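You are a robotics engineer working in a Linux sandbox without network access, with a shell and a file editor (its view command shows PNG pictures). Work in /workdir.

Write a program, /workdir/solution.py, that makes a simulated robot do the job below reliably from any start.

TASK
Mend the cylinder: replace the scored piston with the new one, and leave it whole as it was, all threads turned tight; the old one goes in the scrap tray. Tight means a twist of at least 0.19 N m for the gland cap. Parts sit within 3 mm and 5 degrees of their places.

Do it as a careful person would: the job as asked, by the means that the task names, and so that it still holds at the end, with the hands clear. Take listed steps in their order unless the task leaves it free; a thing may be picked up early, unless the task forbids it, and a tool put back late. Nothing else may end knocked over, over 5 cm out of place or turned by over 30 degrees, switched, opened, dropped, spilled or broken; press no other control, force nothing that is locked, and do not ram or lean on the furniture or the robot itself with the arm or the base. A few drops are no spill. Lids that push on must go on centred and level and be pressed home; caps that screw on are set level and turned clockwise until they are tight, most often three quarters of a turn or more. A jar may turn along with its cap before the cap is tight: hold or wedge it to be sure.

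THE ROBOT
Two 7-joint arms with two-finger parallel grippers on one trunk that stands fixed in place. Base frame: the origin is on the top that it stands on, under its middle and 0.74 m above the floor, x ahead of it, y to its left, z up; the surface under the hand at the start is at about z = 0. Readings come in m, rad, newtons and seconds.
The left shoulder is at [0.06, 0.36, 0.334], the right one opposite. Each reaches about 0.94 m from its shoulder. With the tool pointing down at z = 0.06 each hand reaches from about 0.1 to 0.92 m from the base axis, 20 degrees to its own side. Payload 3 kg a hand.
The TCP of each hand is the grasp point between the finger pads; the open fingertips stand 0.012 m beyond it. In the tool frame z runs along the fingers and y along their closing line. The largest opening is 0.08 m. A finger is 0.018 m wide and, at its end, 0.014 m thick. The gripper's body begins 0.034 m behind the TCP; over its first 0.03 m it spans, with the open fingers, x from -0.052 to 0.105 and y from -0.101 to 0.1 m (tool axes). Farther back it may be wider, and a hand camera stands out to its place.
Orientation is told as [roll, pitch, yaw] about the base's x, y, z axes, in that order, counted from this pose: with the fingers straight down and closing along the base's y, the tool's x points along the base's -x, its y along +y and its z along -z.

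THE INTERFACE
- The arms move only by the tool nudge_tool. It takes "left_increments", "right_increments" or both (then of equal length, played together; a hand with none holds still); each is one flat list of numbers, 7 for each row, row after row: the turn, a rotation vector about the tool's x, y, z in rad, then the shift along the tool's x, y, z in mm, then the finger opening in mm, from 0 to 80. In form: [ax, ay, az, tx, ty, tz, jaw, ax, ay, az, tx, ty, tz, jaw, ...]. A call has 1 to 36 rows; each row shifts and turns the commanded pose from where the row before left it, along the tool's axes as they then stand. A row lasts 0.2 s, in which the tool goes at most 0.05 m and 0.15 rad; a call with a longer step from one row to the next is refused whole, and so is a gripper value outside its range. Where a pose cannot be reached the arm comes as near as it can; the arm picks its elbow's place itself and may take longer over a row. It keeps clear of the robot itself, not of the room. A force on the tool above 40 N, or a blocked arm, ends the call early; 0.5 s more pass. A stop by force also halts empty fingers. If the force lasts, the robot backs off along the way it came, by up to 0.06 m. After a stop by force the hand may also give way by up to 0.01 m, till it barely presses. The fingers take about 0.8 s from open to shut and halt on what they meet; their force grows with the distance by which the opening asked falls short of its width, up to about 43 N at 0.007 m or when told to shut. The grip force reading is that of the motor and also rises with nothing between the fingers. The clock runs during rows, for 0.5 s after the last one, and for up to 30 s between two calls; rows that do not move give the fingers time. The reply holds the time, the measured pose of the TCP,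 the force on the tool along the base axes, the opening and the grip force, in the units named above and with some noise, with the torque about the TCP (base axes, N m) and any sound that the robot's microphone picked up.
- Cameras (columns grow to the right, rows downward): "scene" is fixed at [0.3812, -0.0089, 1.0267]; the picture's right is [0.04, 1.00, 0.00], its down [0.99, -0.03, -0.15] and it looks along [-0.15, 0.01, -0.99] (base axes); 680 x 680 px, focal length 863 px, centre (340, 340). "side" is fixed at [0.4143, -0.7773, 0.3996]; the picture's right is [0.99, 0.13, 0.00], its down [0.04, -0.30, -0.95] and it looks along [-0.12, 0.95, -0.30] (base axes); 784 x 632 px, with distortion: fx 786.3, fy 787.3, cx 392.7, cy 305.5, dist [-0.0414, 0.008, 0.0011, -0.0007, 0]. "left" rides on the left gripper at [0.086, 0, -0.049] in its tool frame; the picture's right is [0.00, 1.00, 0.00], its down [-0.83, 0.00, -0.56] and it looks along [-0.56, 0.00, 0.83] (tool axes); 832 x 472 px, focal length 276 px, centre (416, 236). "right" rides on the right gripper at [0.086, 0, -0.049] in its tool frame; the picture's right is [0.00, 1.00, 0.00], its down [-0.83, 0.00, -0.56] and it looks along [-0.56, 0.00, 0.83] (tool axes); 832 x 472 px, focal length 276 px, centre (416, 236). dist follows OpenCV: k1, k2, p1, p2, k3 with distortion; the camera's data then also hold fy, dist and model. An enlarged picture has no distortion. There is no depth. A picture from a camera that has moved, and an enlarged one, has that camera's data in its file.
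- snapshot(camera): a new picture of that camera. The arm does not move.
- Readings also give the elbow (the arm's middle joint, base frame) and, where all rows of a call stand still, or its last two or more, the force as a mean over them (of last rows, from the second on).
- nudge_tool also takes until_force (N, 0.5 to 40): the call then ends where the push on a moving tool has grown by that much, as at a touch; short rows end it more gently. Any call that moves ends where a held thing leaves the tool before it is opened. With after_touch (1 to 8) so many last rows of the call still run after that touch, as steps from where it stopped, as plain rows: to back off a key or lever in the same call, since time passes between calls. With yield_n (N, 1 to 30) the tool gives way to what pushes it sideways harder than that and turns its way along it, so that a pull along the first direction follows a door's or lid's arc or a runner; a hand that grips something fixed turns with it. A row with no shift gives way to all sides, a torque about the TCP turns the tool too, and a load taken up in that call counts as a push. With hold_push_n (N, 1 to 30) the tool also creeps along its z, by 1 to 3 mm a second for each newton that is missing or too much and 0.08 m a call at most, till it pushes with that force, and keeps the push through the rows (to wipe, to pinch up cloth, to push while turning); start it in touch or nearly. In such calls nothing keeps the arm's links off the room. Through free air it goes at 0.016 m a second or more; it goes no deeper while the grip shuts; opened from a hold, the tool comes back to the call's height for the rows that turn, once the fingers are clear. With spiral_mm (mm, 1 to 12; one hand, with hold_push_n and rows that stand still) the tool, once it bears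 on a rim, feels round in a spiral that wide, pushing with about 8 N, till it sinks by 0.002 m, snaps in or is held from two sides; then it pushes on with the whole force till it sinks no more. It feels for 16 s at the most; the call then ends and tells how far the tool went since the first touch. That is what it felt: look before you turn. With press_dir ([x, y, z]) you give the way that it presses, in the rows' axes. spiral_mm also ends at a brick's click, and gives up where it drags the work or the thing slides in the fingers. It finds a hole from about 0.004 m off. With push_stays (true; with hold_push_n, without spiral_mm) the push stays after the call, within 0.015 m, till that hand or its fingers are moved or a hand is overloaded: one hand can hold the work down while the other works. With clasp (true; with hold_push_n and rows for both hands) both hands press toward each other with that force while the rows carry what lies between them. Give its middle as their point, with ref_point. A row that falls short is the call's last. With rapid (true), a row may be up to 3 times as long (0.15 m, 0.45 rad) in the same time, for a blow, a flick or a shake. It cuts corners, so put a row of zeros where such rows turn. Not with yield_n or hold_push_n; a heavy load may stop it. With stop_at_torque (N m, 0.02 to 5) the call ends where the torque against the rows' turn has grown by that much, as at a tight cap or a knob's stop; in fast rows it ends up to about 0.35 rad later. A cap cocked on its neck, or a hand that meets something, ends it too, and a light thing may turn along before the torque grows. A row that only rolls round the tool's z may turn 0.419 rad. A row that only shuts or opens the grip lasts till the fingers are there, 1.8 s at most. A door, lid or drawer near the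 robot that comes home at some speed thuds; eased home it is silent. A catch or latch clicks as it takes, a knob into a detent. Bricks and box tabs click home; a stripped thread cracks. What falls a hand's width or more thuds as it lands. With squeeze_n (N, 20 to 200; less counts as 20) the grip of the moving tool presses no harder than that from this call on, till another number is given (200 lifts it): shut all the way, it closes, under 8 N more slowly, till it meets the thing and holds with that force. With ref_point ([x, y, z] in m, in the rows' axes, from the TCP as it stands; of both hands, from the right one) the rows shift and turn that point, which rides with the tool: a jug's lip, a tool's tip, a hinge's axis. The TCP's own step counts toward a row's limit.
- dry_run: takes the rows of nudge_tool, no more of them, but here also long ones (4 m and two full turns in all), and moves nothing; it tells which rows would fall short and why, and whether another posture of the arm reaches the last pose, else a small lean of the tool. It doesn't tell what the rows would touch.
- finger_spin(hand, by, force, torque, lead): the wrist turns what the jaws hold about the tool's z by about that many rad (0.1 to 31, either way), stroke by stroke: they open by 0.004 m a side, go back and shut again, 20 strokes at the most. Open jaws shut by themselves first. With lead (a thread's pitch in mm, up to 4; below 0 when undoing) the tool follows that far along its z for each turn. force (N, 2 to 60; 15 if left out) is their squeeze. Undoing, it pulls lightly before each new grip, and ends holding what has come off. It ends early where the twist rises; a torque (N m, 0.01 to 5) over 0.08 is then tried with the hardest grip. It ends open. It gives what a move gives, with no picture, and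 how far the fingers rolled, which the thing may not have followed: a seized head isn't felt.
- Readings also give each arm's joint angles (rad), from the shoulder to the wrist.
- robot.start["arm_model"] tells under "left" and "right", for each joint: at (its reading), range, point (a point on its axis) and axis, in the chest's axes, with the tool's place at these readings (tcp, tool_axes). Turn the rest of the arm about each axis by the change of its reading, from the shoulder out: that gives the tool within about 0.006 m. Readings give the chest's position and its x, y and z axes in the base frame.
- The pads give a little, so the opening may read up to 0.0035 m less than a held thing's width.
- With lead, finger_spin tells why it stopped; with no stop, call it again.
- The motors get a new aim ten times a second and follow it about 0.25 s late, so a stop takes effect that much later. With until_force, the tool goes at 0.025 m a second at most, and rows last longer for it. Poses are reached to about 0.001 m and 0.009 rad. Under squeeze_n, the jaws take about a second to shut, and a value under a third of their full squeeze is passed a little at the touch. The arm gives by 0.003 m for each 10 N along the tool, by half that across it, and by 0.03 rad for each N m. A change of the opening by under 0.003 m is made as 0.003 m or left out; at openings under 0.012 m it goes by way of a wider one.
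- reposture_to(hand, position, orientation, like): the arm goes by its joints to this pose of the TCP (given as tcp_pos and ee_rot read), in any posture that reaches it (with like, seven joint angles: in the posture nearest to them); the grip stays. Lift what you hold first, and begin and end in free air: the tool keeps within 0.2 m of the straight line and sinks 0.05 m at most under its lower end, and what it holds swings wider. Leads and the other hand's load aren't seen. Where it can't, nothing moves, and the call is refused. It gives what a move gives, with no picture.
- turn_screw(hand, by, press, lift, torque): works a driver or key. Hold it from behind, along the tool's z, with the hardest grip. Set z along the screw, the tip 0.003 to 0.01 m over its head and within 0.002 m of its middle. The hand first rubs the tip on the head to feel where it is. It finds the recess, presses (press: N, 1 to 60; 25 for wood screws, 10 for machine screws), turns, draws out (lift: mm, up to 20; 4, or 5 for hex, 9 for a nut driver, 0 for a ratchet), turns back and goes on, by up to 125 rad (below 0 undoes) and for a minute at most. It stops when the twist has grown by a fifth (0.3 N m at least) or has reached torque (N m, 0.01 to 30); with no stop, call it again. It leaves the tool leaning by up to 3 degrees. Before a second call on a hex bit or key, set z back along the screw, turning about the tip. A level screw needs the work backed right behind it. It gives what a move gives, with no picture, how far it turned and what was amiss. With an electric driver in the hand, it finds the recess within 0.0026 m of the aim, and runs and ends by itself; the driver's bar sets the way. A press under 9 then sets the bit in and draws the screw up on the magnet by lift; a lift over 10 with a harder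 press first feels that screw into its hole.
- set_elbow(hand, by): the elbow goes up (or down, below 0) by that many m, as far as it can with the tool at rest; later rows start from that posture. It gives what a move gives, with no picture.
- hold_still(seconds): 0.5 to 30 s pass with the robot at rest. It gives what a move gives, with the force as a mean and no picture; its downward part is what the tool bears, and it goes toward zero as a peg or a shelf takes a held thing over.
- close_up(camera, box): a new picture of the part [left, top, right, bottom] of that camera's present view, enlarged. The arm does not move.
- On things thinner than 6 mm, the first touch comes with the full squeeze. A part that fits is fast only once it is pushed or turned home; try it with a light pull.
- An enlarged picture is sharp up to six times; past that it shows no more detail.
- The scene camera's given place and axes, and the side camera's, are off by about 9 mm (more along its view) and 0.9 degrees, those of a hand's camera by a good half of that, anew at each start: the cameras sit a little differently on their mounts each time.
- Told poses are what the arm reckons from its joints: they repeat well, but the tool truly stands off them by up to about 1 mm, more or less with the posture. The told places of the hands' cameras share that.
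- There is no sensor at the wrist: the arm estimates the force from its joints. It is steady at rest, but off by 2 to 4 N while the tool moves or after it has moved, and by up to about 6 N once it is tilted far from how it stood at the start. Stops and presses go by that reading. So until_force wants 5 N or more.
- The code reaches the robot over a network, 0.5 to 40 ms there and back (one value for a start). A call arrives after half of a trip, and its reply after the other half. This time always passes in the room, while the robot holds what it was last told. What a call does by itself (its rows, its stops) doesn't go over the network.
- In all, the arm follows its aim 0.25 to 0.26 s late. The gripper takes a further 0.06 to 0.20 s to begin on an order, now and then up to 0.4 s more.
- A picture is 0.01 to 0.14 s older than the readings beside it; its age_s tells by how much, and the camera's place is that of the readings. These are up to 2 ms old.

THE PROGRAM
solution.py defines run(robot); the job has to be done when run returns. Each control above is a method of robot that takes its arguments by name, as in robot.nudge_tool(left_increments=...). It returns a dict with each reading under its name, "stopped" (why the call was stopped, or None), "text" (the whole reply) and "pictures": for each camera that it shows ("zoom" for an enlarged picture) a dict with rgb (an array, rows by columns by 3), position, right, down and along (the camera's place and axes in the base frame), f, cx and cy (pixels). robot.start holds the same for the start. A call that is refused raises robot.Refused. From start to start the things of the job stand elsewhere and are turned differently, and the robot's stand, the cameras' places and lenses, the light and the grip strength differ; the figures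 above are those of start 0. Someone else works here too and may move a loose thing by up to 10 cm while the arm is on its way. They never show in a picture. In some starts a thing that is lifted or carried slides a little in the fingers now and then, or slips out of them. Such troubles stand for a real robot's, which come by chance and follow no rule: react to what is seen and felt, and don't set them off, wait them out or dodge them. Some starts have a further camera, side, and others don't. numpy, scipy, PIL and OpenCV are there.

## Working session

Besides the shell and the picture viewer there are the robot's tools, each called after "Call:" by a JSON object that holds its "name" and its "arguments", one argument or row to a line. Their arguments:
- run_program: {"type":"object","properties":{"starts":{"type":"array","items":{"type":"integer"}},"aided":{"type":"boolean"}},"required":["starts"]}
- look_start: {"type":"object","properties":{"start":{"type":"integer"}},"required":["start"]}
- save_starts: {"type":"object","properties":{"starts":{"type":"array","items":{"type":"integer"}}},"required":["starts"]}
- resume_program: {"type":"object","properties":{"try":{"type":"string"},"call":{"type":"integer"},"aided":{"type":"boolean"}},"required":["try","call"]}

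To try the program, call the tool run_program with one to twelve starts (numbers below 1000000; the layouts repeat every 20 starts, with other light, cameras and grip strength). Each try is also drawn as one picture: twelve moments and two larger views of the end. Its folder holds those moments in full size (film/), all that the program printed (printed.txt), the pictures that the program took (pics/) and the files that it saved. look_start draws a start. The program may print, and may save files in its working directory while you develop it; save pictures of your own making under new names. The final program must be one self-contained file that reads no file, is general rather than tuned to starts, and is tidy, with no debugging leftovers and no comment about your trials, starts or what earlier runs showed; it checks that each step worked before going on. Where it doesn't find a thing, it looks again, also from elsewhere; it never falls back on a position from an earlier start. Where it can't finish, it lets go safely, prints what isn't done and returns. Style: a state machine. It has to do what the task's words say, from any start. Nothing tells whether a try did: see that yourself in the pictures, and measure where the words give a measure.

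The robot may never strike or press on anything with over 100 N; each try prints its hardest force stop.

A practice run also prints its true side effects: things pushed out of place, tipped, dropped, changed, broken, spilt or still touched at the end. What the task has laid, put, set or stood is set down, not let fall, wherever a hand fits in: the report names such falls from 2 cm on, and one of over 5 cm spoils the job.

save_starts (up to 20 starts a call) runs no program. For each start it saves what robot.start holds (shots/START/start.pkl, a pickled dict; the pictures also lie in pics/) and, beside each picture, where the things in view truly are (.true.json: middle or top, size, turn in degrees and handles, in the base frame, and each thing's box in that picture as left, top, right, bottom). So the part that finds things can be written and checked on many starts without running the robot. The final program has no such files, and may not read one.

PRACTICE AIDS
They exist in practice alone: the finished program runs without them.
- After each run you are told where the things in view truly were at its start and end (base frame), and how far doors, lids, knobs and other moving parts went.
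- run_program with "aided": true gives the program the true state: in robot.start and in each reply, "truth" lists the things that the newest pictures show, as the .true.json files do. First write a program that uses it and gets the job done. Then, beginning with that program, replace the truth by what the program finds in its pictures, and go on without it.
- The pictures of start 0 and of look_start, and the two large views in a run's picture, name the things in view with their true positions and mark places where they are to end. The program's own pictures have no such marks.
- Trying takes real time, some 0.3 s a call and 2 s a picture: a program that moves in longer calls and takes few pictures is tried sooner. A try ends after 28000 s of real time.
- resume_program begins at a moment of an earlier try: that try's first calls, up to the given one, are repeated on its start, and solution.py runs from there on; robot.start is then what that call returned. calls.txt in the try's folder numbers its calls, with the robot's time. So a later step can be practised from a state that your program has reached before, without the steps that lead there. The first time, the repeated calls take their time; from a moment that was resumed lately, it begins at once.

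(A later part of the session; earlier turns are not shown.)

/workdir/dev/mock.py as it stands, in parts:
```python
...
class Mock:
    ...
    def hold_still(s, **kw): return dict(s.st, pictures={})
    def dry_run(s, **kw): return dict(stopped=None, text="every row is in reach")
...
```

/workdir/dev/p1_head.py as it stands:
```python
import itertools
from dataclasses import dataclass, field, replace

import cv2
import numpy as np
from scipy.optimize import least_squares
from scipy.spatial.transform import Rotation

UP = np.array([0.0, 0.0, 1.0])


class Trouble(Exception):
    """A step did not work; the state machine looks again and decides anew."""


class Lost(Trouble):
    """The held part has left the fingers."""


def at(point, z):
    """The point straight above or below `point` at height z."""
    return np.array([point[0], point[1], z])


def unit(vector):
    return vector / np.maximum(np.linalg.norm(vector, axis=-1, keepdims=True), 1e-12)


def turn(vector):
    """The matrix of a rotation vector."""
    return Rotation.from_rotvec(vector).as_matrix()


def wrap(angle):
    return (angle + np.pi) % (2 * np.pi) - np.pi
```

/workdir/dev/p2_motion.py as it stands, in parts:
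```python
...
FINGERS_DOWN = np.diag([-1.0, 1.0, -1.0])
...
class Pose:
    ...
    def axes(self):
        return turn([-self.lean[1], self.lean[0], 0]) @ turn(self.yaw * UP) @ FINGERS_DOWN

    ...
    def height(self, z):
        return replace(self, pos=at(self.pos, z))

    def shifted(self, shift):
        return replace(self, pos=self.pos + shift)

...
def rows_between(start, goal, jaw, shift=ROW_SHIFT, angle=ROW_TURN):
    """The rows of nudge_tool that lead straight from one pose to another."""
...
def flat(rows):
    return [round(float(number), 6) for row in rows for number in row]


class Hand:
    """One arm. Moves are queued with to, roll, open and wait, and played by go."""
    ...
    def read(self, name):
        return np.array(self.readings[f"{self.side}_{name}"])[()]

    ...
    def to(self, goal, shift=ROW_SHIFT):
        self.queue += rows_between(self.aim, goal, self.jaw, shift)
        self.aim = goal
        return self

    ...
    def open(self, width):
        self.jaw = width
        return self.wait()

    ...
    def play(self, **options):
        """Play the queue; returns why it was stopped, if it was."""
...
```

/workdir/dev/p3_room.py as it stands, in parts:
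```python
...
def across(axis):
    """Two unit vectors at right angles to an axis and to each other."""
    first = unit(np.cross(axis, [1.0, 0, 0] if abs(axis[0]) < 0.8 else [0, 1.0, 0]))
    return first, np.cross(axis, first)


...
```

Call:
{"name": "run_program", "arguments": {
  "starts": [8]
}}

```text
start 8: the program ran to its end; ended at 10 s after 410 calls; force stops 0; side effects: none; picture: runs/010_start8/film.png
truly, at the start (base frame, m): new piston middle [0.373, -0.07, 0.047], turned 2.0 degrees; gland cap middle [0.285, 0.05, 0.087], turned -90.0 degrees; scored piston middle [0.285, 0.05, 0.073], turned -90.0 degrees; scrap tray top [0.32, 0.27, 0.004], turned -90.0 degrees; leaflet middle [0.556, 0.114, 0.133], turned -90.0 degrees; scrap tray middle [0.32, 0.27, 0.018], turned -90.0 degrees
truly, at the end (base frame, m): new piston middle [0.373, -0.07, 0.047], turned 2.0 degrees; gland cap middle [0.285, 0.05, 0.087], turned -90.0 degrees; scored piston middle [0.285, 0.05, 0.073], turned -90.0 degrees; scrap tray top [0.32, 0.27, 0.004], turned -90.0 degrees; scrap tray middle [0.32, 0.27, 0.018], turned -90.0 degrees; leaflet middle [0.556, 0.114, 0.133], turned -90.0 degrees
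[0.379, -0.325, 0.606, 2.751, 0.297, 0.679, 0.723] [0.009, 0.3301, 0.6551]
every row is in reach
z 0.08 yaw 0.0  y = -0.35 .. 0.35 step 0.05
0.12 ....oooooo.....
0.16 ....oooooo.....
0.20 ...ooooooo.....
0.24 ..ooooooooo....
0.28 oooooooooooo...
0.32 oooooooooooooo.
0.36 ooooooooooooooo
0.40 ooooooooooooooo
0.44 ooooooooooooooo
z 0.08 yaw -1.57  y = -0.35 .. 0.35 step 0.05
0.12 ....oooooo.....
0.16 ...ooooooo.....
0.20 ...ooooooo.....
0.24 ..ooooooooo....
0.28 oooooooooooo...
0.32 oooooooooooooo.
0.36 ooooooooooooooo
0.40 ooooooooooooooo
0.44 ooooooooooooooo
z 0.015 yaw 0.0  y = -0.35 .. 0.35 step 0.05
0.12 ....ooo.oo.....
0.16 ....oooooo.....
0.20 ...ooooooo.....
0.24 ..ooooooooo....
0.28 oooooooooooo...
0.32 oooooooooooooo.
0.36 ooooooooooooooo
0.40 ooooooooooooooo
0.44 .oooooooooooooo
```

```bash
cd /workdir && cat > dev/e8.py <<'EOF'


def run(robot):
    rd = dict(robot.start)
    r = robot.hold_still(seconds=0.5); rd.update(r)
    robot.start.setdefault("arm_model", dict(left=dict(point=[[0.06,0.36,0]], range=[[-3.648,2.077]]*7, axis=[[0,0,1]]*7)))
    L = Hand(robot, "left", rd); L.jaw = 0
    def show(tag): print(tag, rd["t"], rd["left_tcp_pos"], rd["left_joint angles"], rd["left_elbow"], rd["stopped"])
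    def dry(*poses, shift=0.3):
        rows = []
        for a, b in zip((L.aim,) + poses, poses): rows += rows_between(a, b, 0.0, shift=shift, angle=0.8)
        return robot.dry_run(left_increments=flat(rows))["text"]
    show("start")
    print("dry long", dry(L.aim.height(0.105)))
    print("dry short", dry(L.aim.height(0.105), shift=0.04))
    print("dry tiny", dry(L.aim.height(0.105), shift=0.005))
    for d in ((0.03, 0, 0), (0, -0.04, 0), (0.03, -0.04, 0)):
        print(d, dry(L.aim.shifted(d), L.aim.shifted(d).height(0.08), shift=0.04))
    top = L.aim
    L.to(top.height(0.105)).play(); show("down"); print(rd["text"])
    L.aim = L.pose; L.to(top.height(0.105)).play(); show("again")
    L.aim = L.pose; L.to(top).play(); show("up")
    rd.update(robot.set_elbow(hand="left", by=0.2)); show("elbow")
    L.aim = L.pose; L.to(top.height(0.105)).play(); show("down")
EOF
cat dev/p1_head.py dev/p2_motion.py dev/p3_room.py dev/e8.py > solution.py; grep -n "" runs/009_start8/calls.txt | sed -n 30,40p
```

```text
30:30 56.5 s close_up
31:31 58.6 s nudge_tool
32:32 60.5 s nudge_tool
33:33 60.5 s close_up
34:34 60.5 s snapshot
35:35 62.5 s nudge_tool
36:36 62.5 s snapshot
37:37 63.2 s nudge_tool
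38:38 65.2 s hold_still
39:39 69.3 s nudge_tool
40:40 69.3 s snapshot
```

Call:
{"name": "resume_program", "arguments": {
  "try": "009_start8",
  "call": 35,
  "aided": true
}}

```text
start 8: the program ran to its end; ended at 68 s after 12 calls; force stops 0; side effects: cc piston old is still touched; picture: runs/011_start8/film.png
truly, at the start (base frame, m): new piston middle [0.373, -0.07, 0.047], turned 2.0 degrees; gland cap middle [0.285, 0.05, 0.087], turned -90.0 degrees; scored piston middle [0.285, 0.05, 0.073], turned -90.0 degrees; scrap tray top [0.32, 0.27, 0.004], turned -90.0 degrees; leaflet middle [0.556, 0.114, 0.133], turned -90.0 degrees; scrap tray middle [0.32, 0.27, 0.018], turned -90.0 degrees
truly, at the end (base frame, m): new piston middle [0.373, -0.07, 0.047], turned 2.0 degrees; gland cap middle [0.171, -0.048, 0.013], turned -39.0 degrees; scored piston middle [0.32, 0.269, 0.115], turned -90.0 degrees; scrap tray top [0.32, 0.27, 0.004], turned -90.0 degrees; scrap tray middle [0.32, 0.27, 0.018], turned -90.0 degrees; leaflet middle [0.556, 0.114, 0.133], turned -90.0 degrees
start 63.5 [0.3206, 0.2697, 0.1848] [1.005, -0.836, -0.899, 3.03, -0.826, 0.909, 0.892] [0.007, 0.5629, 0.5839] None
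dry long left hand would fall short: row 1 (row 1: the arm would meet the robot's body; short by 0.045 m and 0.0 rad; another posture of the arm reaches the last pose)
dry short left hand would fall short: row 1, 2 (row 1: the arm would meet the robot's body; short by 0.005 m and 0.0 rad; another posture of the arm reaches the last pose)
dry tiny left hand would fall short: row 8, 9, 10, 11, 12, 13, 14, 15, 16 (row 8: the arm would meet the robot's body; short by 0.005 m and 0.0 rad; another posture of the arm reaches the last pose)
(0.03, 0, 0) every row is in reach
(0, -0.04, 0) every row is in reach
(0.03, -0.04, 0) every row is in reach
down 64.2 [0.3199, 0.2692, 0.1497] [1.129, -0.763, -1.107, 3.032, -1.011, 0.817, 0.991] [0.0451, 0.5651, 0.5879] None
t: 64.2
left_tcp_pos: [0.3199, 0.2692, 0.1497]
left_ee_rot: [0.0, 0.0, -0.002]
left_wrist_force: [-0.7, 0.3, -2.8]
left_torque: [-0.1, -0.18, 0.15]
left_opening: 0.0141
left_gripper_force: 43.5
left_joint angles: [1.129, -0.763, -1.107, 3.032, -1.011, 0.817, 0.991]
left_elbow: [0.0451, 0.5651, 0.5879]
left hand out of reach, approached as far as the arm can: row 1 (row 1: the arm would meet the robot's body; short by 0.005 m and 0.0 rad)
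right_tcp_pos: [0.4512, -0.5996, 0.3997]
right_ee_rot: [0.0, -0.005, -0.501]
right_wrist_force: [-1.6, -1.0, -0.7]
right_torque: [0.04, -0.02, 0.1]
right_opening: 0.0802
right_gripper_force: 0.0
right_joint angles: [-0.086, -0.347, -0.414, 2.232, -0.147, 1.227, 0.073]
right_elbow: [0.0208, -0.3901, 0.657]
left joints allow a turn about the tool's z of: [0.0, -1.047]
chest position: [0.0001, 0.0002, 0.3341]
chest axes: [[1.0, 0.0001, 0.0], [-0.0001, 1.0, 0.0], [0.0, 0.0, 1.0]]
again 64.9 [0.3199, 0.2694, 0.1498] [1.129, -0.763, -1.107, 3.032, -1.009, 0.817, 0.991] [0.0451, 0.5651, 0.5879] None
up 66.4 [0.321, 0.2693, 0.1844] [1.082, -0.902, -0.988, 3.018, -0.913, 0.976, 0.955] [0.0179, 0.587, 0.565] None
elbow 67.3 [0.3215, 0.2691, 0.1846] [0.979, -0.806, -0.862, 3.032, -0.789, 0.881, 0.867] [0.0051, 0.553, 0.591] None
down 68.2 [0.3207, 0.2696, 0.1463] [1.126, -0.731, -1.107, 3.033, -1.005, 0.785, 0.986] [0.0481, 0.5572, 0.5937] None
```

```bash
cd /workdir && cat > dev/chroma.py <<'EOF'
import pickle, glob, numpy as np, cv2
np.set_printoptions(precision=2, suppress=True, linewidth=200)
def lc(rgb):
    x = np.log(cv2.GaussianBlur(rgb.astype(np.float32), (0,0), 1.0) + 6)
    return np.dstack([x[...,0]-x[...,1], x[...,2]-x[...,1], x[...,1]])
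ims=[]
for s in (9,14,13,2,16,11):
    d=f'runs/009_start{s}'
    v=pickle.load(open(glob.glob(d+'/v*_survey.pkl')[0],'rb')); 
    if s==9: print({k:x for k,x in v['cam'].items() if k!='rgb'}, v['pos'], v['rot'])
    mat=np.median(lc(v['cam']['rgb'])[40:280].reshape(-1,3),axis=0); print(s,mat)
    row=[]
    for t in ('010_c','*_new','*_newover','*_cap', '*_oldheld'):
        fs=glob.glob(d+f'/v{t}.pkl')
        H=np.zeros((300,380,3),np.uint8)
        if fs:
            rgb=pickle.load(open(fs[0],'rb'))['cam']['rgb']; c=lc(rgb)-mat
            u=np.clip(((c[...,0]+0.6)*150).astype(int),0,379); w=np.clip(((0.8-c[...,1])*130).astype(int),0,299)
            H[:]=30
            for g in np.arange(-0.5,2,0.5): H[:,int((g+0.6)*150)]=70
            for g in np.arange(-1,0.7,0.5): H[int((0.8-g)*130)]=70
            H[:,90]=130; H[104]=130
            H[w,u]=rgb[...,::-1]
        cv2.putText(H,f'{s} {t}',(4,14),0,0.5,(0,255,255)); row.append(H)
    ims.append(np.hstack(row))
cv2.imwrite('pics/m.png',np.vstack(ims[:5]))
EOF
python3 dev/chroma.py
```

```text
{'position': array([ 0.25, -0.03,  0.42]), 'right': array([0., 1., 0.]), 'down': array([ 0.96, -0.  ,  0.29]), 'along': array([ 0.29,  0.  , -0.96]), 'f': 275.6, 'cx': 416.0, 'cy': 236.0, 'age_s': 0.11} [0.3144, -0.0296, 0.345] [0.002, 0.298, 0.0]
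9 [-0.33 -0.1   4.82]
14 [-0.22 -0.13  4.94]
13 [-0.26 -0.08  4.65]
2 [-0.21 -0.19  4.74]
16 [-0.24 -0.19  4.93]
11 [-0.24 -0.16  4.75]
```

View /workdir/pics/m.png

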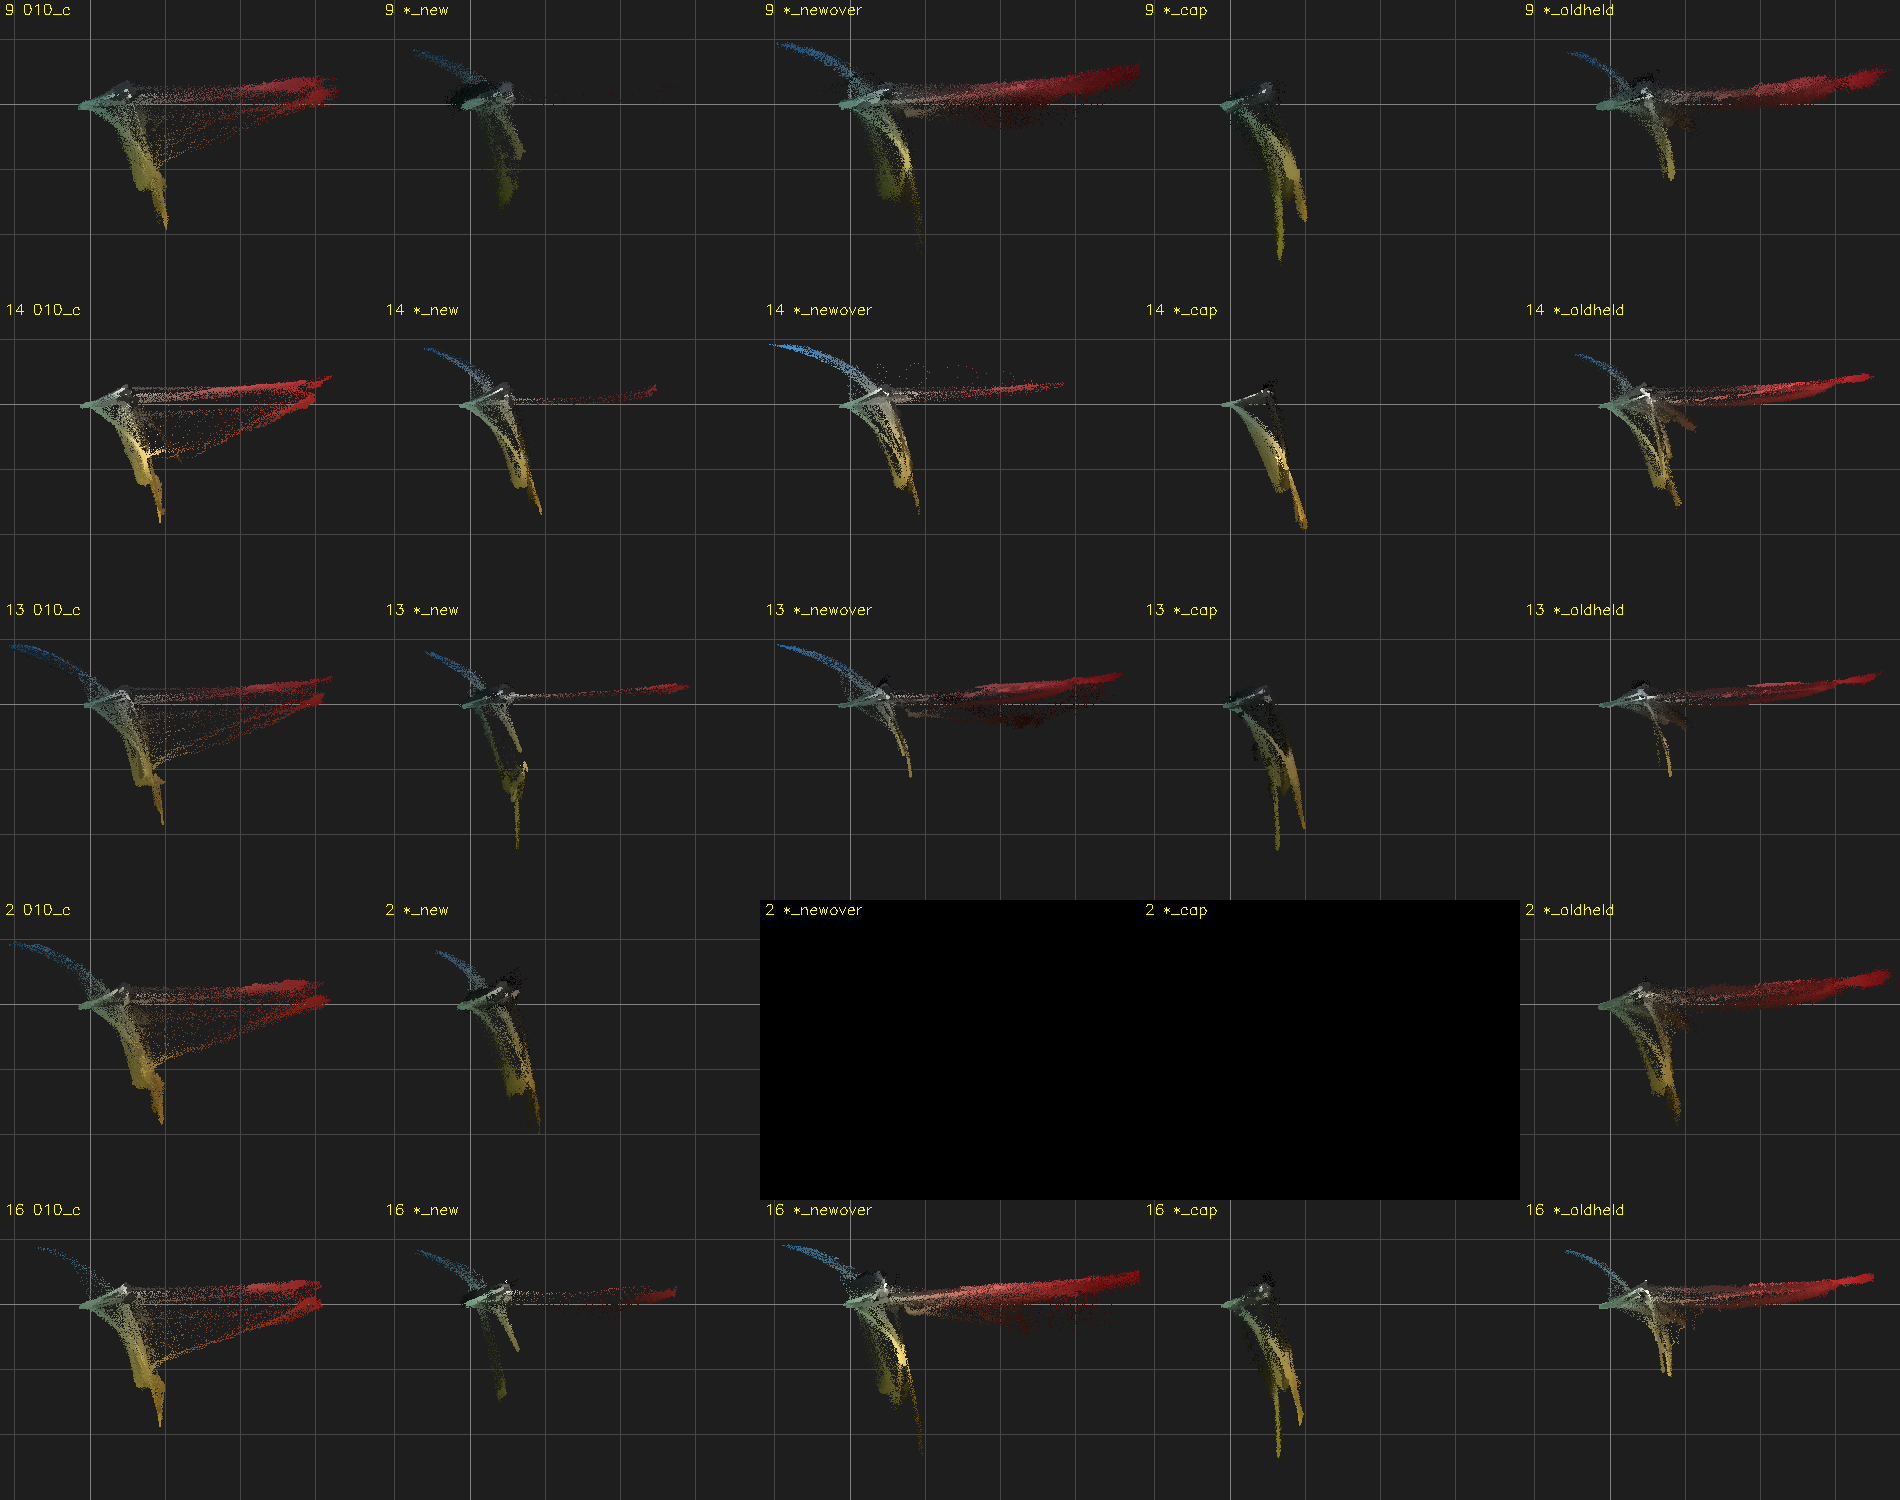

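```bash
cd /workdir && cat > dev/p4_sight.py <<'EOF'


# ---------------------------------------------------------------- pictures

MAT, BRASS, RED, BLUE, PALE, DARK = np.eye(6, dtype=np.float32)


def ramp(values, low, high):
    return np.clip((values - low) / (high - low), 0, 1)


def log_colours(rgb):
    """Redness and blueness against green, and brightness, all as logarithms."""
    red, green, blue = cv2.split(np.log(cv2.GaussianBlur(rgb.astype(np.float32), (0, 0), 0.8) + 6))
    return np.dstack([red - green, blue - green, green])


def sort_colours(rgb, mat):
    """How much each pixel belongs to each colour. The mat's own colour stands for the light."""
    redness, blueness, brightness = cv2.split(log_colours(rgb) - mat)
    green = 1 - ramp(np.hypot(redness, blueness), 0.09, 0.17)
    red = ramp(redness, 0.6, 0.9)
    brass = ramp(-blueness, 0.14, 0.32) * (1 - red)
    blue = ramp(blueness - redness, 0.12, 0.32)
    plain = np.clip(1 - green - red - brass - blue, 0, 1)
    shade = np.median(brightness[green > 0.5]) if green.mean() > 0.05 else 0.0
    light = ramp(brightness - shade, -0.25, 0.05)
    return np.dstack([green, brass, red, blue, plain * light, plain * (1 - light)]).astype(np.float32)


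class View:
    """A picture sorted into colours, with the place of its camera."""

    def __init__(self, picture, mat, mount):
        self.colours = sort_colours(picture["rgb"], mat)
        self.focus, self.centre = picture["f"], np.array([picture["cx"], picture["cy"]]) - 0.5
        self.told_eye = np.array(picture["position"])
        self.told_axes = np.column_stack([unit(np.array(picture[key])) for key in ("right", "down", "along")])
        self.eye, self.axes = self.mounted(mount)

    def mounted(self, mount):
        """The camera's place and axes, if it sits off its told place by this shift and turn."""
        return self.told_eye + self.told_axes @ mount[:3], self.told_axes @ turn(mount[3:])

    def project(self, points):
        local = (points - self.eye) @ self.axes
        return self.centre + self.focus * local[..., :2] / np.maximum(local[..., 2:], 0.01)

    def on_level(self, pixels, z):
        """The points at height z that these pixels show."""
        flat_rays = (np.asarray(pixels, float) - self.centre) / self.focus
        rays = flat_rays @ self.axes[:, :2].T + self.axes[:, 2]
        return self.eye + rays * (z - self.eye[2]) / np.minimum(rays[..., 2:], -0.05)

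    def patches(self, colour, least, opening=1):
        """The outlines of the patches of a colour with at least so many pixels, largest first."""
        mask = cv2.morphologyEx(np.uint8(self.colours @ colour > 0.5), cv2.MORPH_OPEN, np.ones((opening, opening)))
        outlines = cv2.findContours(mask, cv2.RETR_EXTERNAL, cv2.CHAIN_APPROX_NONE)[0]
        outlines = sorted((o[:, 0] for o in outlines), key=cv2.contourArea, reverse=True)
        return [outline for outline in outlines if cv2.contourArea(outline) >= least]
EOF
cat > dev/vt.py <<'EOF'
"""offline test helpers"""
import pickle, glob, sys, os, time
src = "".join(open(f"/workdir/dev/{n}.py").read() for n in os.environ.get("PARTS", "p1_head p2_motion p3_room p4_sight p5_parts").split() if os.path.exists(f"/workdir/dev/{n}.py"))
exec(compile(src, "sol", "exec"))
np.set_printoptions(precision=4, suppress=True, linewidth=220)
RUNS = sorted(glob.glob("/workdir/runs/009_start*"), key=lambda d: int(d.split("start")[1]))
def files(d, tag): return sorted(glob.glob(f"{d}/v*_{tag}.pkl"))
def load(f): return pickle.load(open(f, "rb"))
def mat_of(d): return np.median(log_colours(load(files(d, "survey")[0])["cam"]["rgb"])[40:280].reshape(-1, 3), axis=0)
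def tru(v, name):
    for t in v["truth"] or []:
        if t["name"] == name and "centre" in t: return np.array(t["centre"])
def tool(v): return np.array(v["pos"]), Rotation.from_euler("xyz", v["rot"]).as_matrix() @ FINGERS_DOWN
PAL = np.array([[40,120,40],[0,220,255],[0,0,255],[255,80,0],[255,255,255],[0,0,0]], np.float32)
def classes(view): return np.clip(view.colours @ PAL, 0, 255).astype(np.uint8)
def sheet(ims, cols, w, out="/workdir/pics/m.png"):
    ims = [cv2.resize(im, (w, int(im.shape[0]*w/im.shape[1])), interpolation=cv2.INTER_AREA) for im in ims]
    H = max(i.shape[0] for i in ims); ims = [np.pad(i, ((0, H-i.shape[0]), (0,0), (0,0))) for i in ims]
    ims += [np.zeros_like(ims[0])]*(-len(ims) % cols)
    cv2.imwrite(out, np.vstack([np.hstack(ims[i:i+cols]) for i in range(0, len(ims), cols)]))
EOF
cat > dev/t1.py <<'EOF'
exec(open("/workdir/dev/vt.py").read())
ims=[]
for s in (9,13,14,11,16,17):
    d=f"/workdir/runs/009_start{s}"; mat=mat_of(d)
    for t in ("survey2","new","newover","oldheld","newin"):
        v=load(files(d,t)[0]); ims.append(classes(View(v["cam"],mat,np.zeros(6))))
print({k:repr(x) for k,x in v['cam'].items() if k!='rgb'})
sheet(ims,5,390)
EOF
python3 dev/t1.py
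```

```text
{'position': 'array([ 0.395 , -0.1107,  0.1991])', 'right': 'array([-0.7089, -0.7054,  0.0004])', 'down': 'array([-0.5831,  0.5864,  0.5621])', 'along': 'array([-0.3967,  0.3982, -0.8271])', 'f': '613.5', 'cx': '417.1', 'cy': '164.8', 'age_s': '0.025'}
```

View /workdir/pics/m.png

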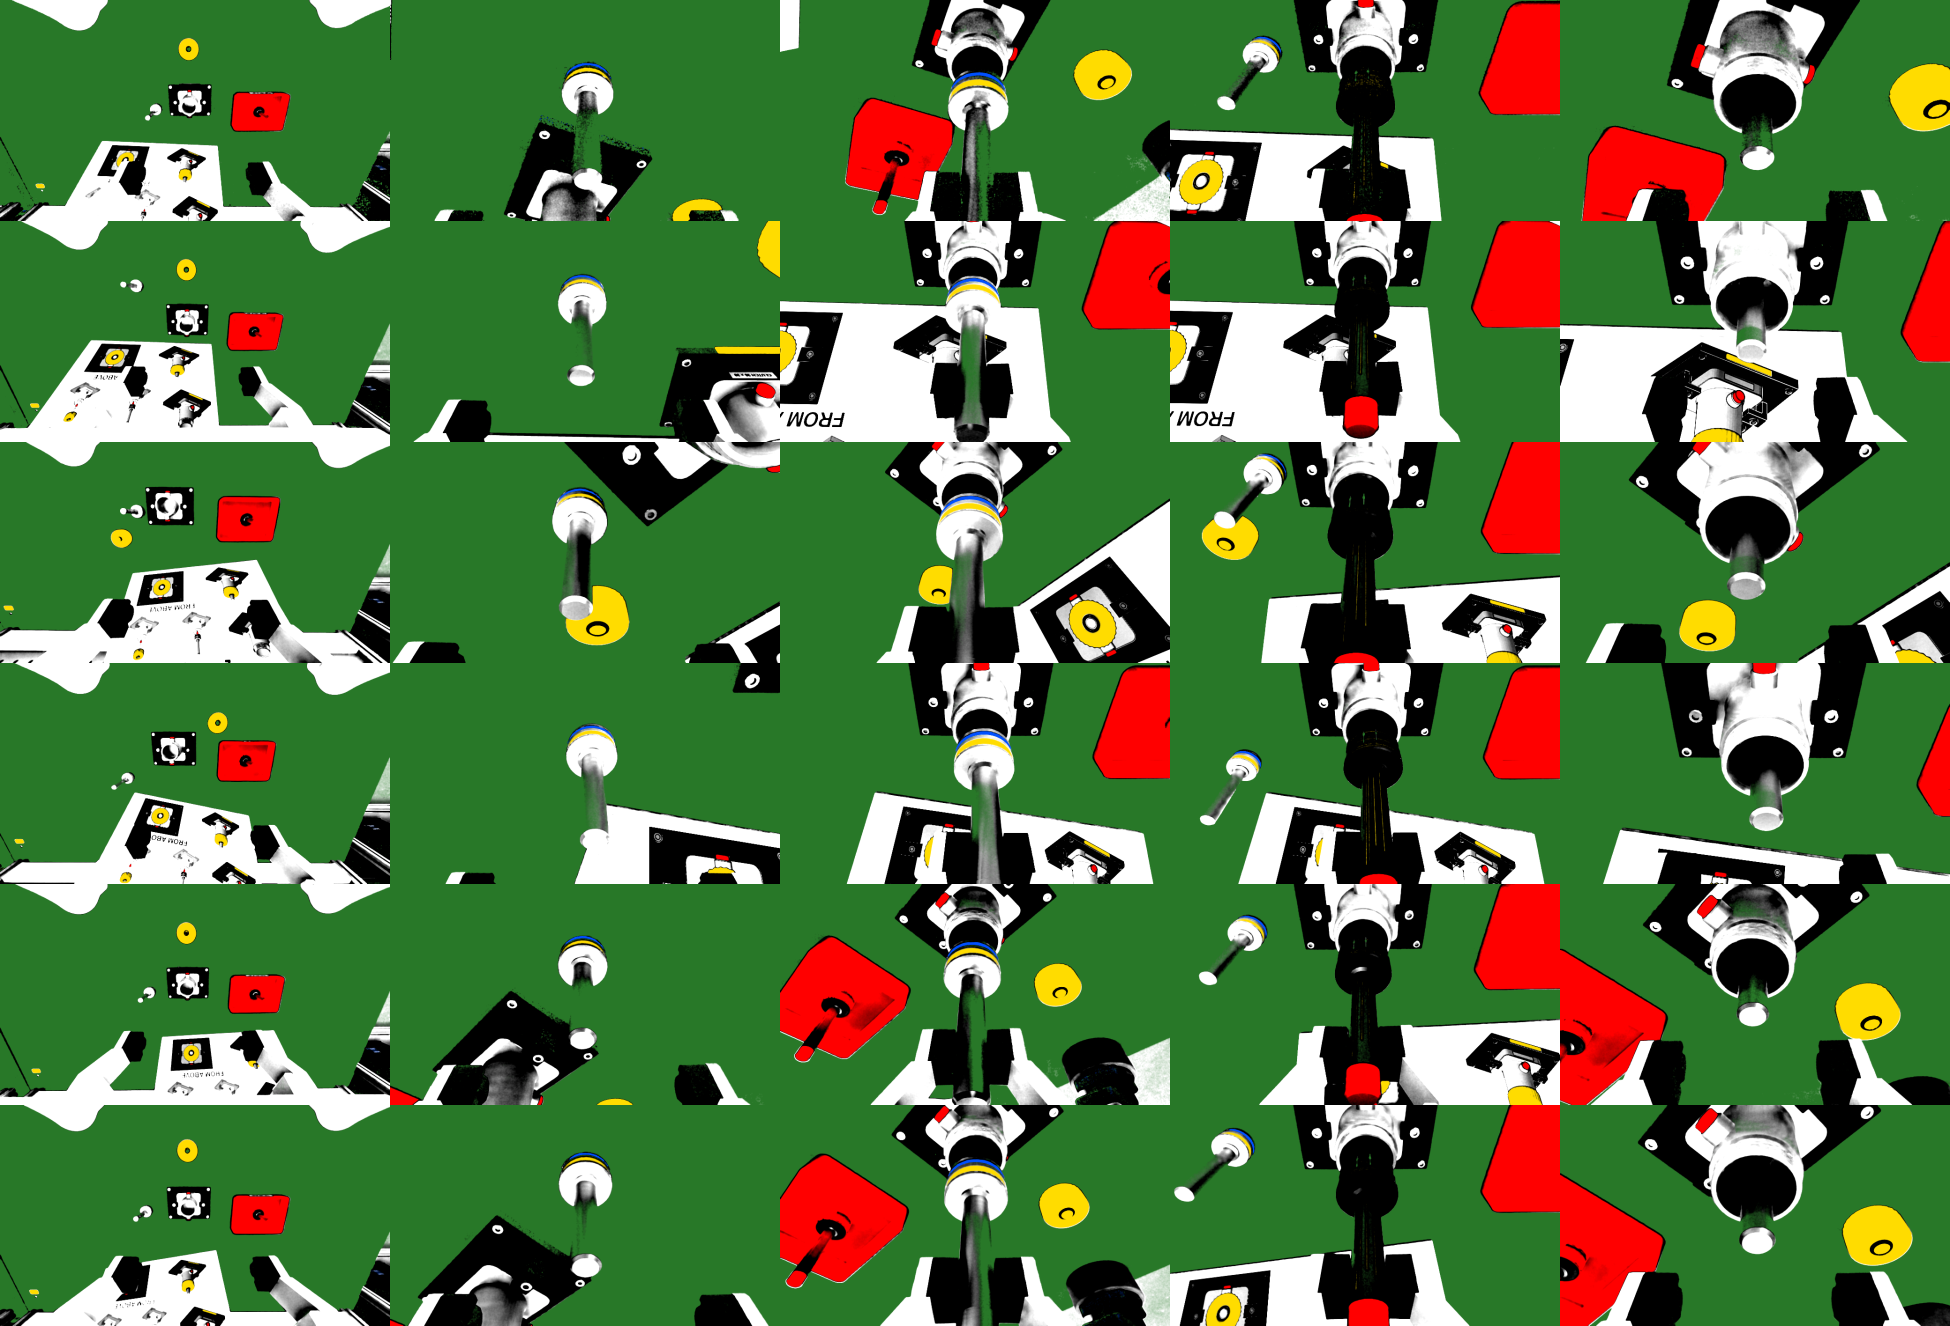

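```bash
cd /workdir && python3 - <<'EOF'
import pickle,cv2,glob,numpy as np
g=lambda s,t,i=0:pickle.load(open(sorted(glob.glob(f'runs/009_start{s}/v*_{t}.pkl'))[i],'rb'))['cam']['rgb'][:,:,::-1]
a=[g(14,'capheld')[:,150:680],g(14,'c',4)[:,150:680],cv2.resize(g(14,'newheld')[80:316,280:545],None,fx=2,fy=2,interpolation=cv2.INTER_CUBIC)]
b=[cv2.resize(g(14,'oldheld')[40:276,280:545],None,fx=2,fy=2,interpolation=cv2.INTER_CUBIC),g(14,'old')[:,150:680],g(14,'cap')[:,150:680]]
cv2.imwrite('pics/m.png',np.vstack([np.hstack(a),np.hstack(b)]))
EOF
sed -i 's/from scipy.optimize import least_squares/from scipy.optimize import least_squares, minimize/' dev/p1_head.py
```

```text
(no output)
```

View /workdir/pics/m.png

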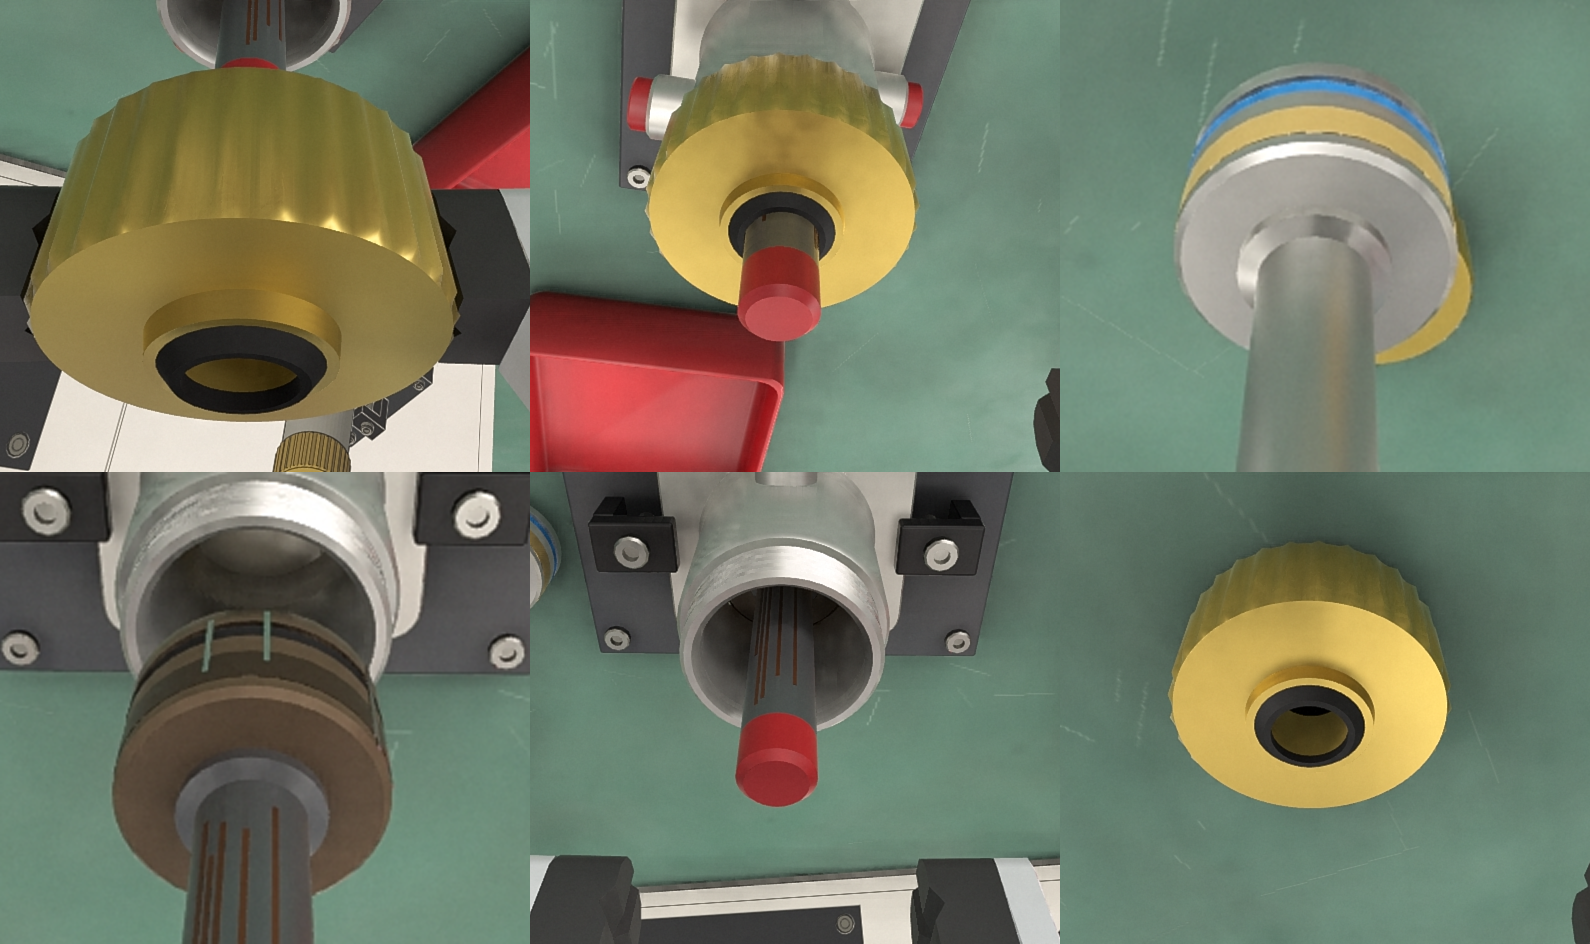

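```bash
cd /workdir && cat > dev/p5_parts.py <<'EOF'


# ---------------------------------------------------------------- matching round parts to a picture
# A profile lists (radius, height, colour of the surface that leads there) from a part's foot up, in mm.

ANY = np.zeros(6, np.float32)
CAP_BODY = ((0, 0, ANY), (26.7, 0, BRASS), (26.7, 22, BRASS), (10, 26, BRASS), (7.5, 29, DARK))
CAP_ALONE = CAP_BODY + ((0, 29, ANY),)
CAP_ON_OLD = CAP_BODY + ((7, 29, ANY), (7, 35, ANY), (7.2, 35, RED), (7.2, 44.5, RED), (5.7, 46, RED), (0, 46, RED))
CAP_ON_NEW = CAP_BODY + ((7.5, 46, ANY), (0, 46, ANY))
OLD_TIP = ((7, 70, ANY), (7, 83, ANY), (7.2, 83, RED), (7.2, 92.5, RED), (5.7, 94, RED), (0, 94, RED))
OLD_PISTON = ((0, 0, ANY), (18, 0, DARK), (18, 20, DARK), (7, 20, DARK), (7, 70, DARK)) + OLD_TIP[1:]
NEW_PISTON = ((0, 0, ANY), (18, 0, PALE), (18, 4, ANY), (18, 8, BLUE), (18, 11, ANY), (18, 17, BRASS), (18, 19, ANY),
              (17, 20, PALE), (7, 20, PALE), (7, 92.5, ANY), (5.5, 94, ANY), (0, 94, PALE))
CIRCLE = np.exp(2j * np.pi * np.arange(32) / 32)


@dataclass
class Place:
    """Where a round part is: the middle of its foot, its axis, and how well a picture bears that out."""
    foot: np.ndarray
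    axis: np.ndarray = field(default_factory=UP.copy)
    score: float = 0.0

    def point(self, height):
        return self.foot + height * self.axis


def paint(view, profile, place):
    """Paint a part as the view would show it: surface n as n, the margin round it as n + len(profile)."""
    radii, heights = np.array([knot[:2] for knot in profile]).T / 1000
    first, second = across(place.axis)
    circle = np.outer(CIRCLE.real, first) + np.outer(CIRCLE.imag, second)
    rings = view.project(place.point(heights[:, None, None]) + radii[:, None, None] * circle)
    margin = int(np.clip(0.0025 * view.focus / np.linalg.norm(place.foot - view.eye), 2, 30))
    size = view.colours.shape[1::-1]
    low = np.clip(rings.min(axis=(0, 1)) - margin - 1, 0, np.subtract(size, 1)).astype(int)
    high = np.clip(rings.max(axis=(0, 1)) + margin + 2, low + 1, size).astype(int)
    labels = np.zeros((high - low)[::-1], np.uint8)
    rings = np.int32(np.round((rings - low) * 16))
    eye_height = (view.eye - place.foot) @ place.axis
    far_first = sorted(range(1, len(profile)), reverse=True,
                       key=lambda n: (abs(heights[n - 1:n + 1].mean() - eye_height), radii[n - 1:n + 1].max()))
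    hulls = {n: cv2.convexHull(rings[n - 1:n + 1].reshape(-1, 2)) for n in far_first}
    for n in far_first:
        cv2.polylines(labels, [hulls[n]], True, n + len(profile), 2 * margin, shift=4)
    for n in far_first:
        cv2.fillConvexPoly(labels, hulls[n], n, shift=4)
    return labels, (slice(low[1], high[1]), slice(low[0], high[0]))


def match(view, profile, place):
    """From 0 to 1: how far the part's surfaces show their colours, and the margins round them do not."""
    labels, window = paint(view, profile, place)
    colours = np.array([knot[2] for knot in profile])
    wanted = np.vstack([colours, (1 - colours) * colours.any(axis=1, keepdims=True)])
    painted = labels > 0
    labels = labels[painted]
    agreement = np.einsum("ij,ij->i", view.colours[window][painted], wanted[labels])
    counts = np.bincount(labels, minlength=len(wanted)) * wanted.any(axis=1)
    weights = np.sqrt(counts)
    return weights @ (np.bincount(labels, agreement, len(wanted)) / np.maximum(counts, 1)) / max(weights.sum(), 20)


def fit(view, profile, guess, shifts, turns=(), pivot=0.0):
    """The best match near a guess. The part may move along `shifts` and turn about `turns`, at height `pivot`."""
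    def moved(amounts):
        axis = turn(amounts[len(shifts):] @ np.reshape(turns, (-1, 3))) @ guess.axis
        return Place(guess.point(pivot) + amounts[:len(shifts)] @ np.array(shifts) - pivot * axis, axis)

    best = np.zeros(len(shifts) + len(turns))
    for step in (1.0, -0.3):
        simplex = np.vstack([best, best + step * np.eye(len(best))])
        result = minimize(lambda amounts: -match(view, profile, moved(amounts)), best, method="Nelder-Mead",
                          options=dict(initial_simplex=simplex, xatol=0.02, fatol=1.0, maxfev=50 * len(best)))
        best = result.x
    return replace(moved(best), score=-result.fun)


def sideways(step=0.004):
    """Shifts for a part whose height is known."""
    return step * np.eye(3)[:2]


def anyways(view, point):
    """Shifts for a part that may be anywhere: across the line of sight, and along it."""
    sight = point - view.eye
    return np.vstack([0.02 * np.linalg.norm(sight) * np.array(across(unit(sight))), 0.04 * sight])
EOF
cat >> dev/vt.py <<'EOF'
def overlay(rgb, view, profile, place):
    labels, w = paint(view, profile, place); im = rgb[:, :, ::-1].copy()
    l = labels.astype(int); l[l >= len(profile)] = 0
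    e = np.zeros(l.shape, bool); e[1:] |= l[1:] != l[:-1]; e[:, 1:] |= l[:, 1:] != l[:, :-1]
    im[w][e] = (255, 0, 255); return im, w
def crop(im, w, pad=10):
    return im[max(0, w[0].start-pad):w[0].stop+pad, max(0, w[1].start-pad):w[1].stop+pad]
def square(im, n=380):
    s = n/max(im.shape[:2]); im = cv2.resize(im, None, fx=s, fy=s, interpolation=cv2.INTER_AREA if s < 1 else cv2.INTER_NEAREST)[:n, :n]
    return np.pad(im, ((0, n-im.shape[0]), (0, n-im.shape[1]), (0, 0)))
EOF
cat > dev/t2.py <<'EOF'
exec(open("/workdir/dev/vt.py").read())
ims=[]
for s in (9,13,14):
    d=f"/workdir/runs/009_start{s}"; mat=mat_of(d)
    for t,i,prof,name,h in (("c",1,CAP_ON_OLD,"gland cap",.013),("c",4,CAP_ON_OLD,"gland cap",.013),("cap",-1,CAP_ALONE,"gland cap",.013),("new",0,NEW_PISTON,"new piston",.047),("newheld",0,NEW_PISTON,"new piston",.047)):
        v=load(files(d,t)[i]); view=View(v["cam"],mat,np.zeros(6)); g=Place(tru(v,name)-h*UP)
        t0=time.time(); p=fit(view,prof,g,anyways(view,g.foot)); print(s,t,(p.foot-g.foot)*1000,round(p.score,3),round(time.time()-t0,2))
        ims.append(square(crop(*overlay(v["cam"]["rgb"],view,prof,p))))
sheet(ims,5,380)
EOF
python3 dev/t2.py
```

```text
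9 c [ 7.304   1.2509 -0.1592] 0.945 0.31
9 c [-4.3269  7.5894  1.151 ] 0.95 0.26
9 cap [ 6.7431 -1.8011  1.5301] 0.964 0.26
9 new [-5.0567  7.5652  2.3309] 0.9 0.19
9 newheld [-5.3057  8.5905  1.466 ] 0.853 0.18
13 c [  8.4023  -1.8752 -14.7132] 0.944 0.23
13 c [  0.5028   7.7356 -13.4487] 0.948 0.26
13 cap [  7.4506  -1.9001 -12.9683] 0.964 0.29
13 new [  8.9375  -2.3992 -13.7697] 0.928 0.14
13 newheld [ 5.6279 -1.4784 -8.3982] 0.865 0.21
14 c [-5.0131 -3.4337  6.5756] 0.942 0.29
14 c [ 4.4604 -6.0565  7.5852] 0.917 0.31
14 cap [0.7423 6.8844 8.0555] 0.965 0.3
14 new [-5.803   0.5803  7.4128] 0.888 0.15
14 newheld [-5.5408  1.2619  7.8742] 0.936 0.19
```

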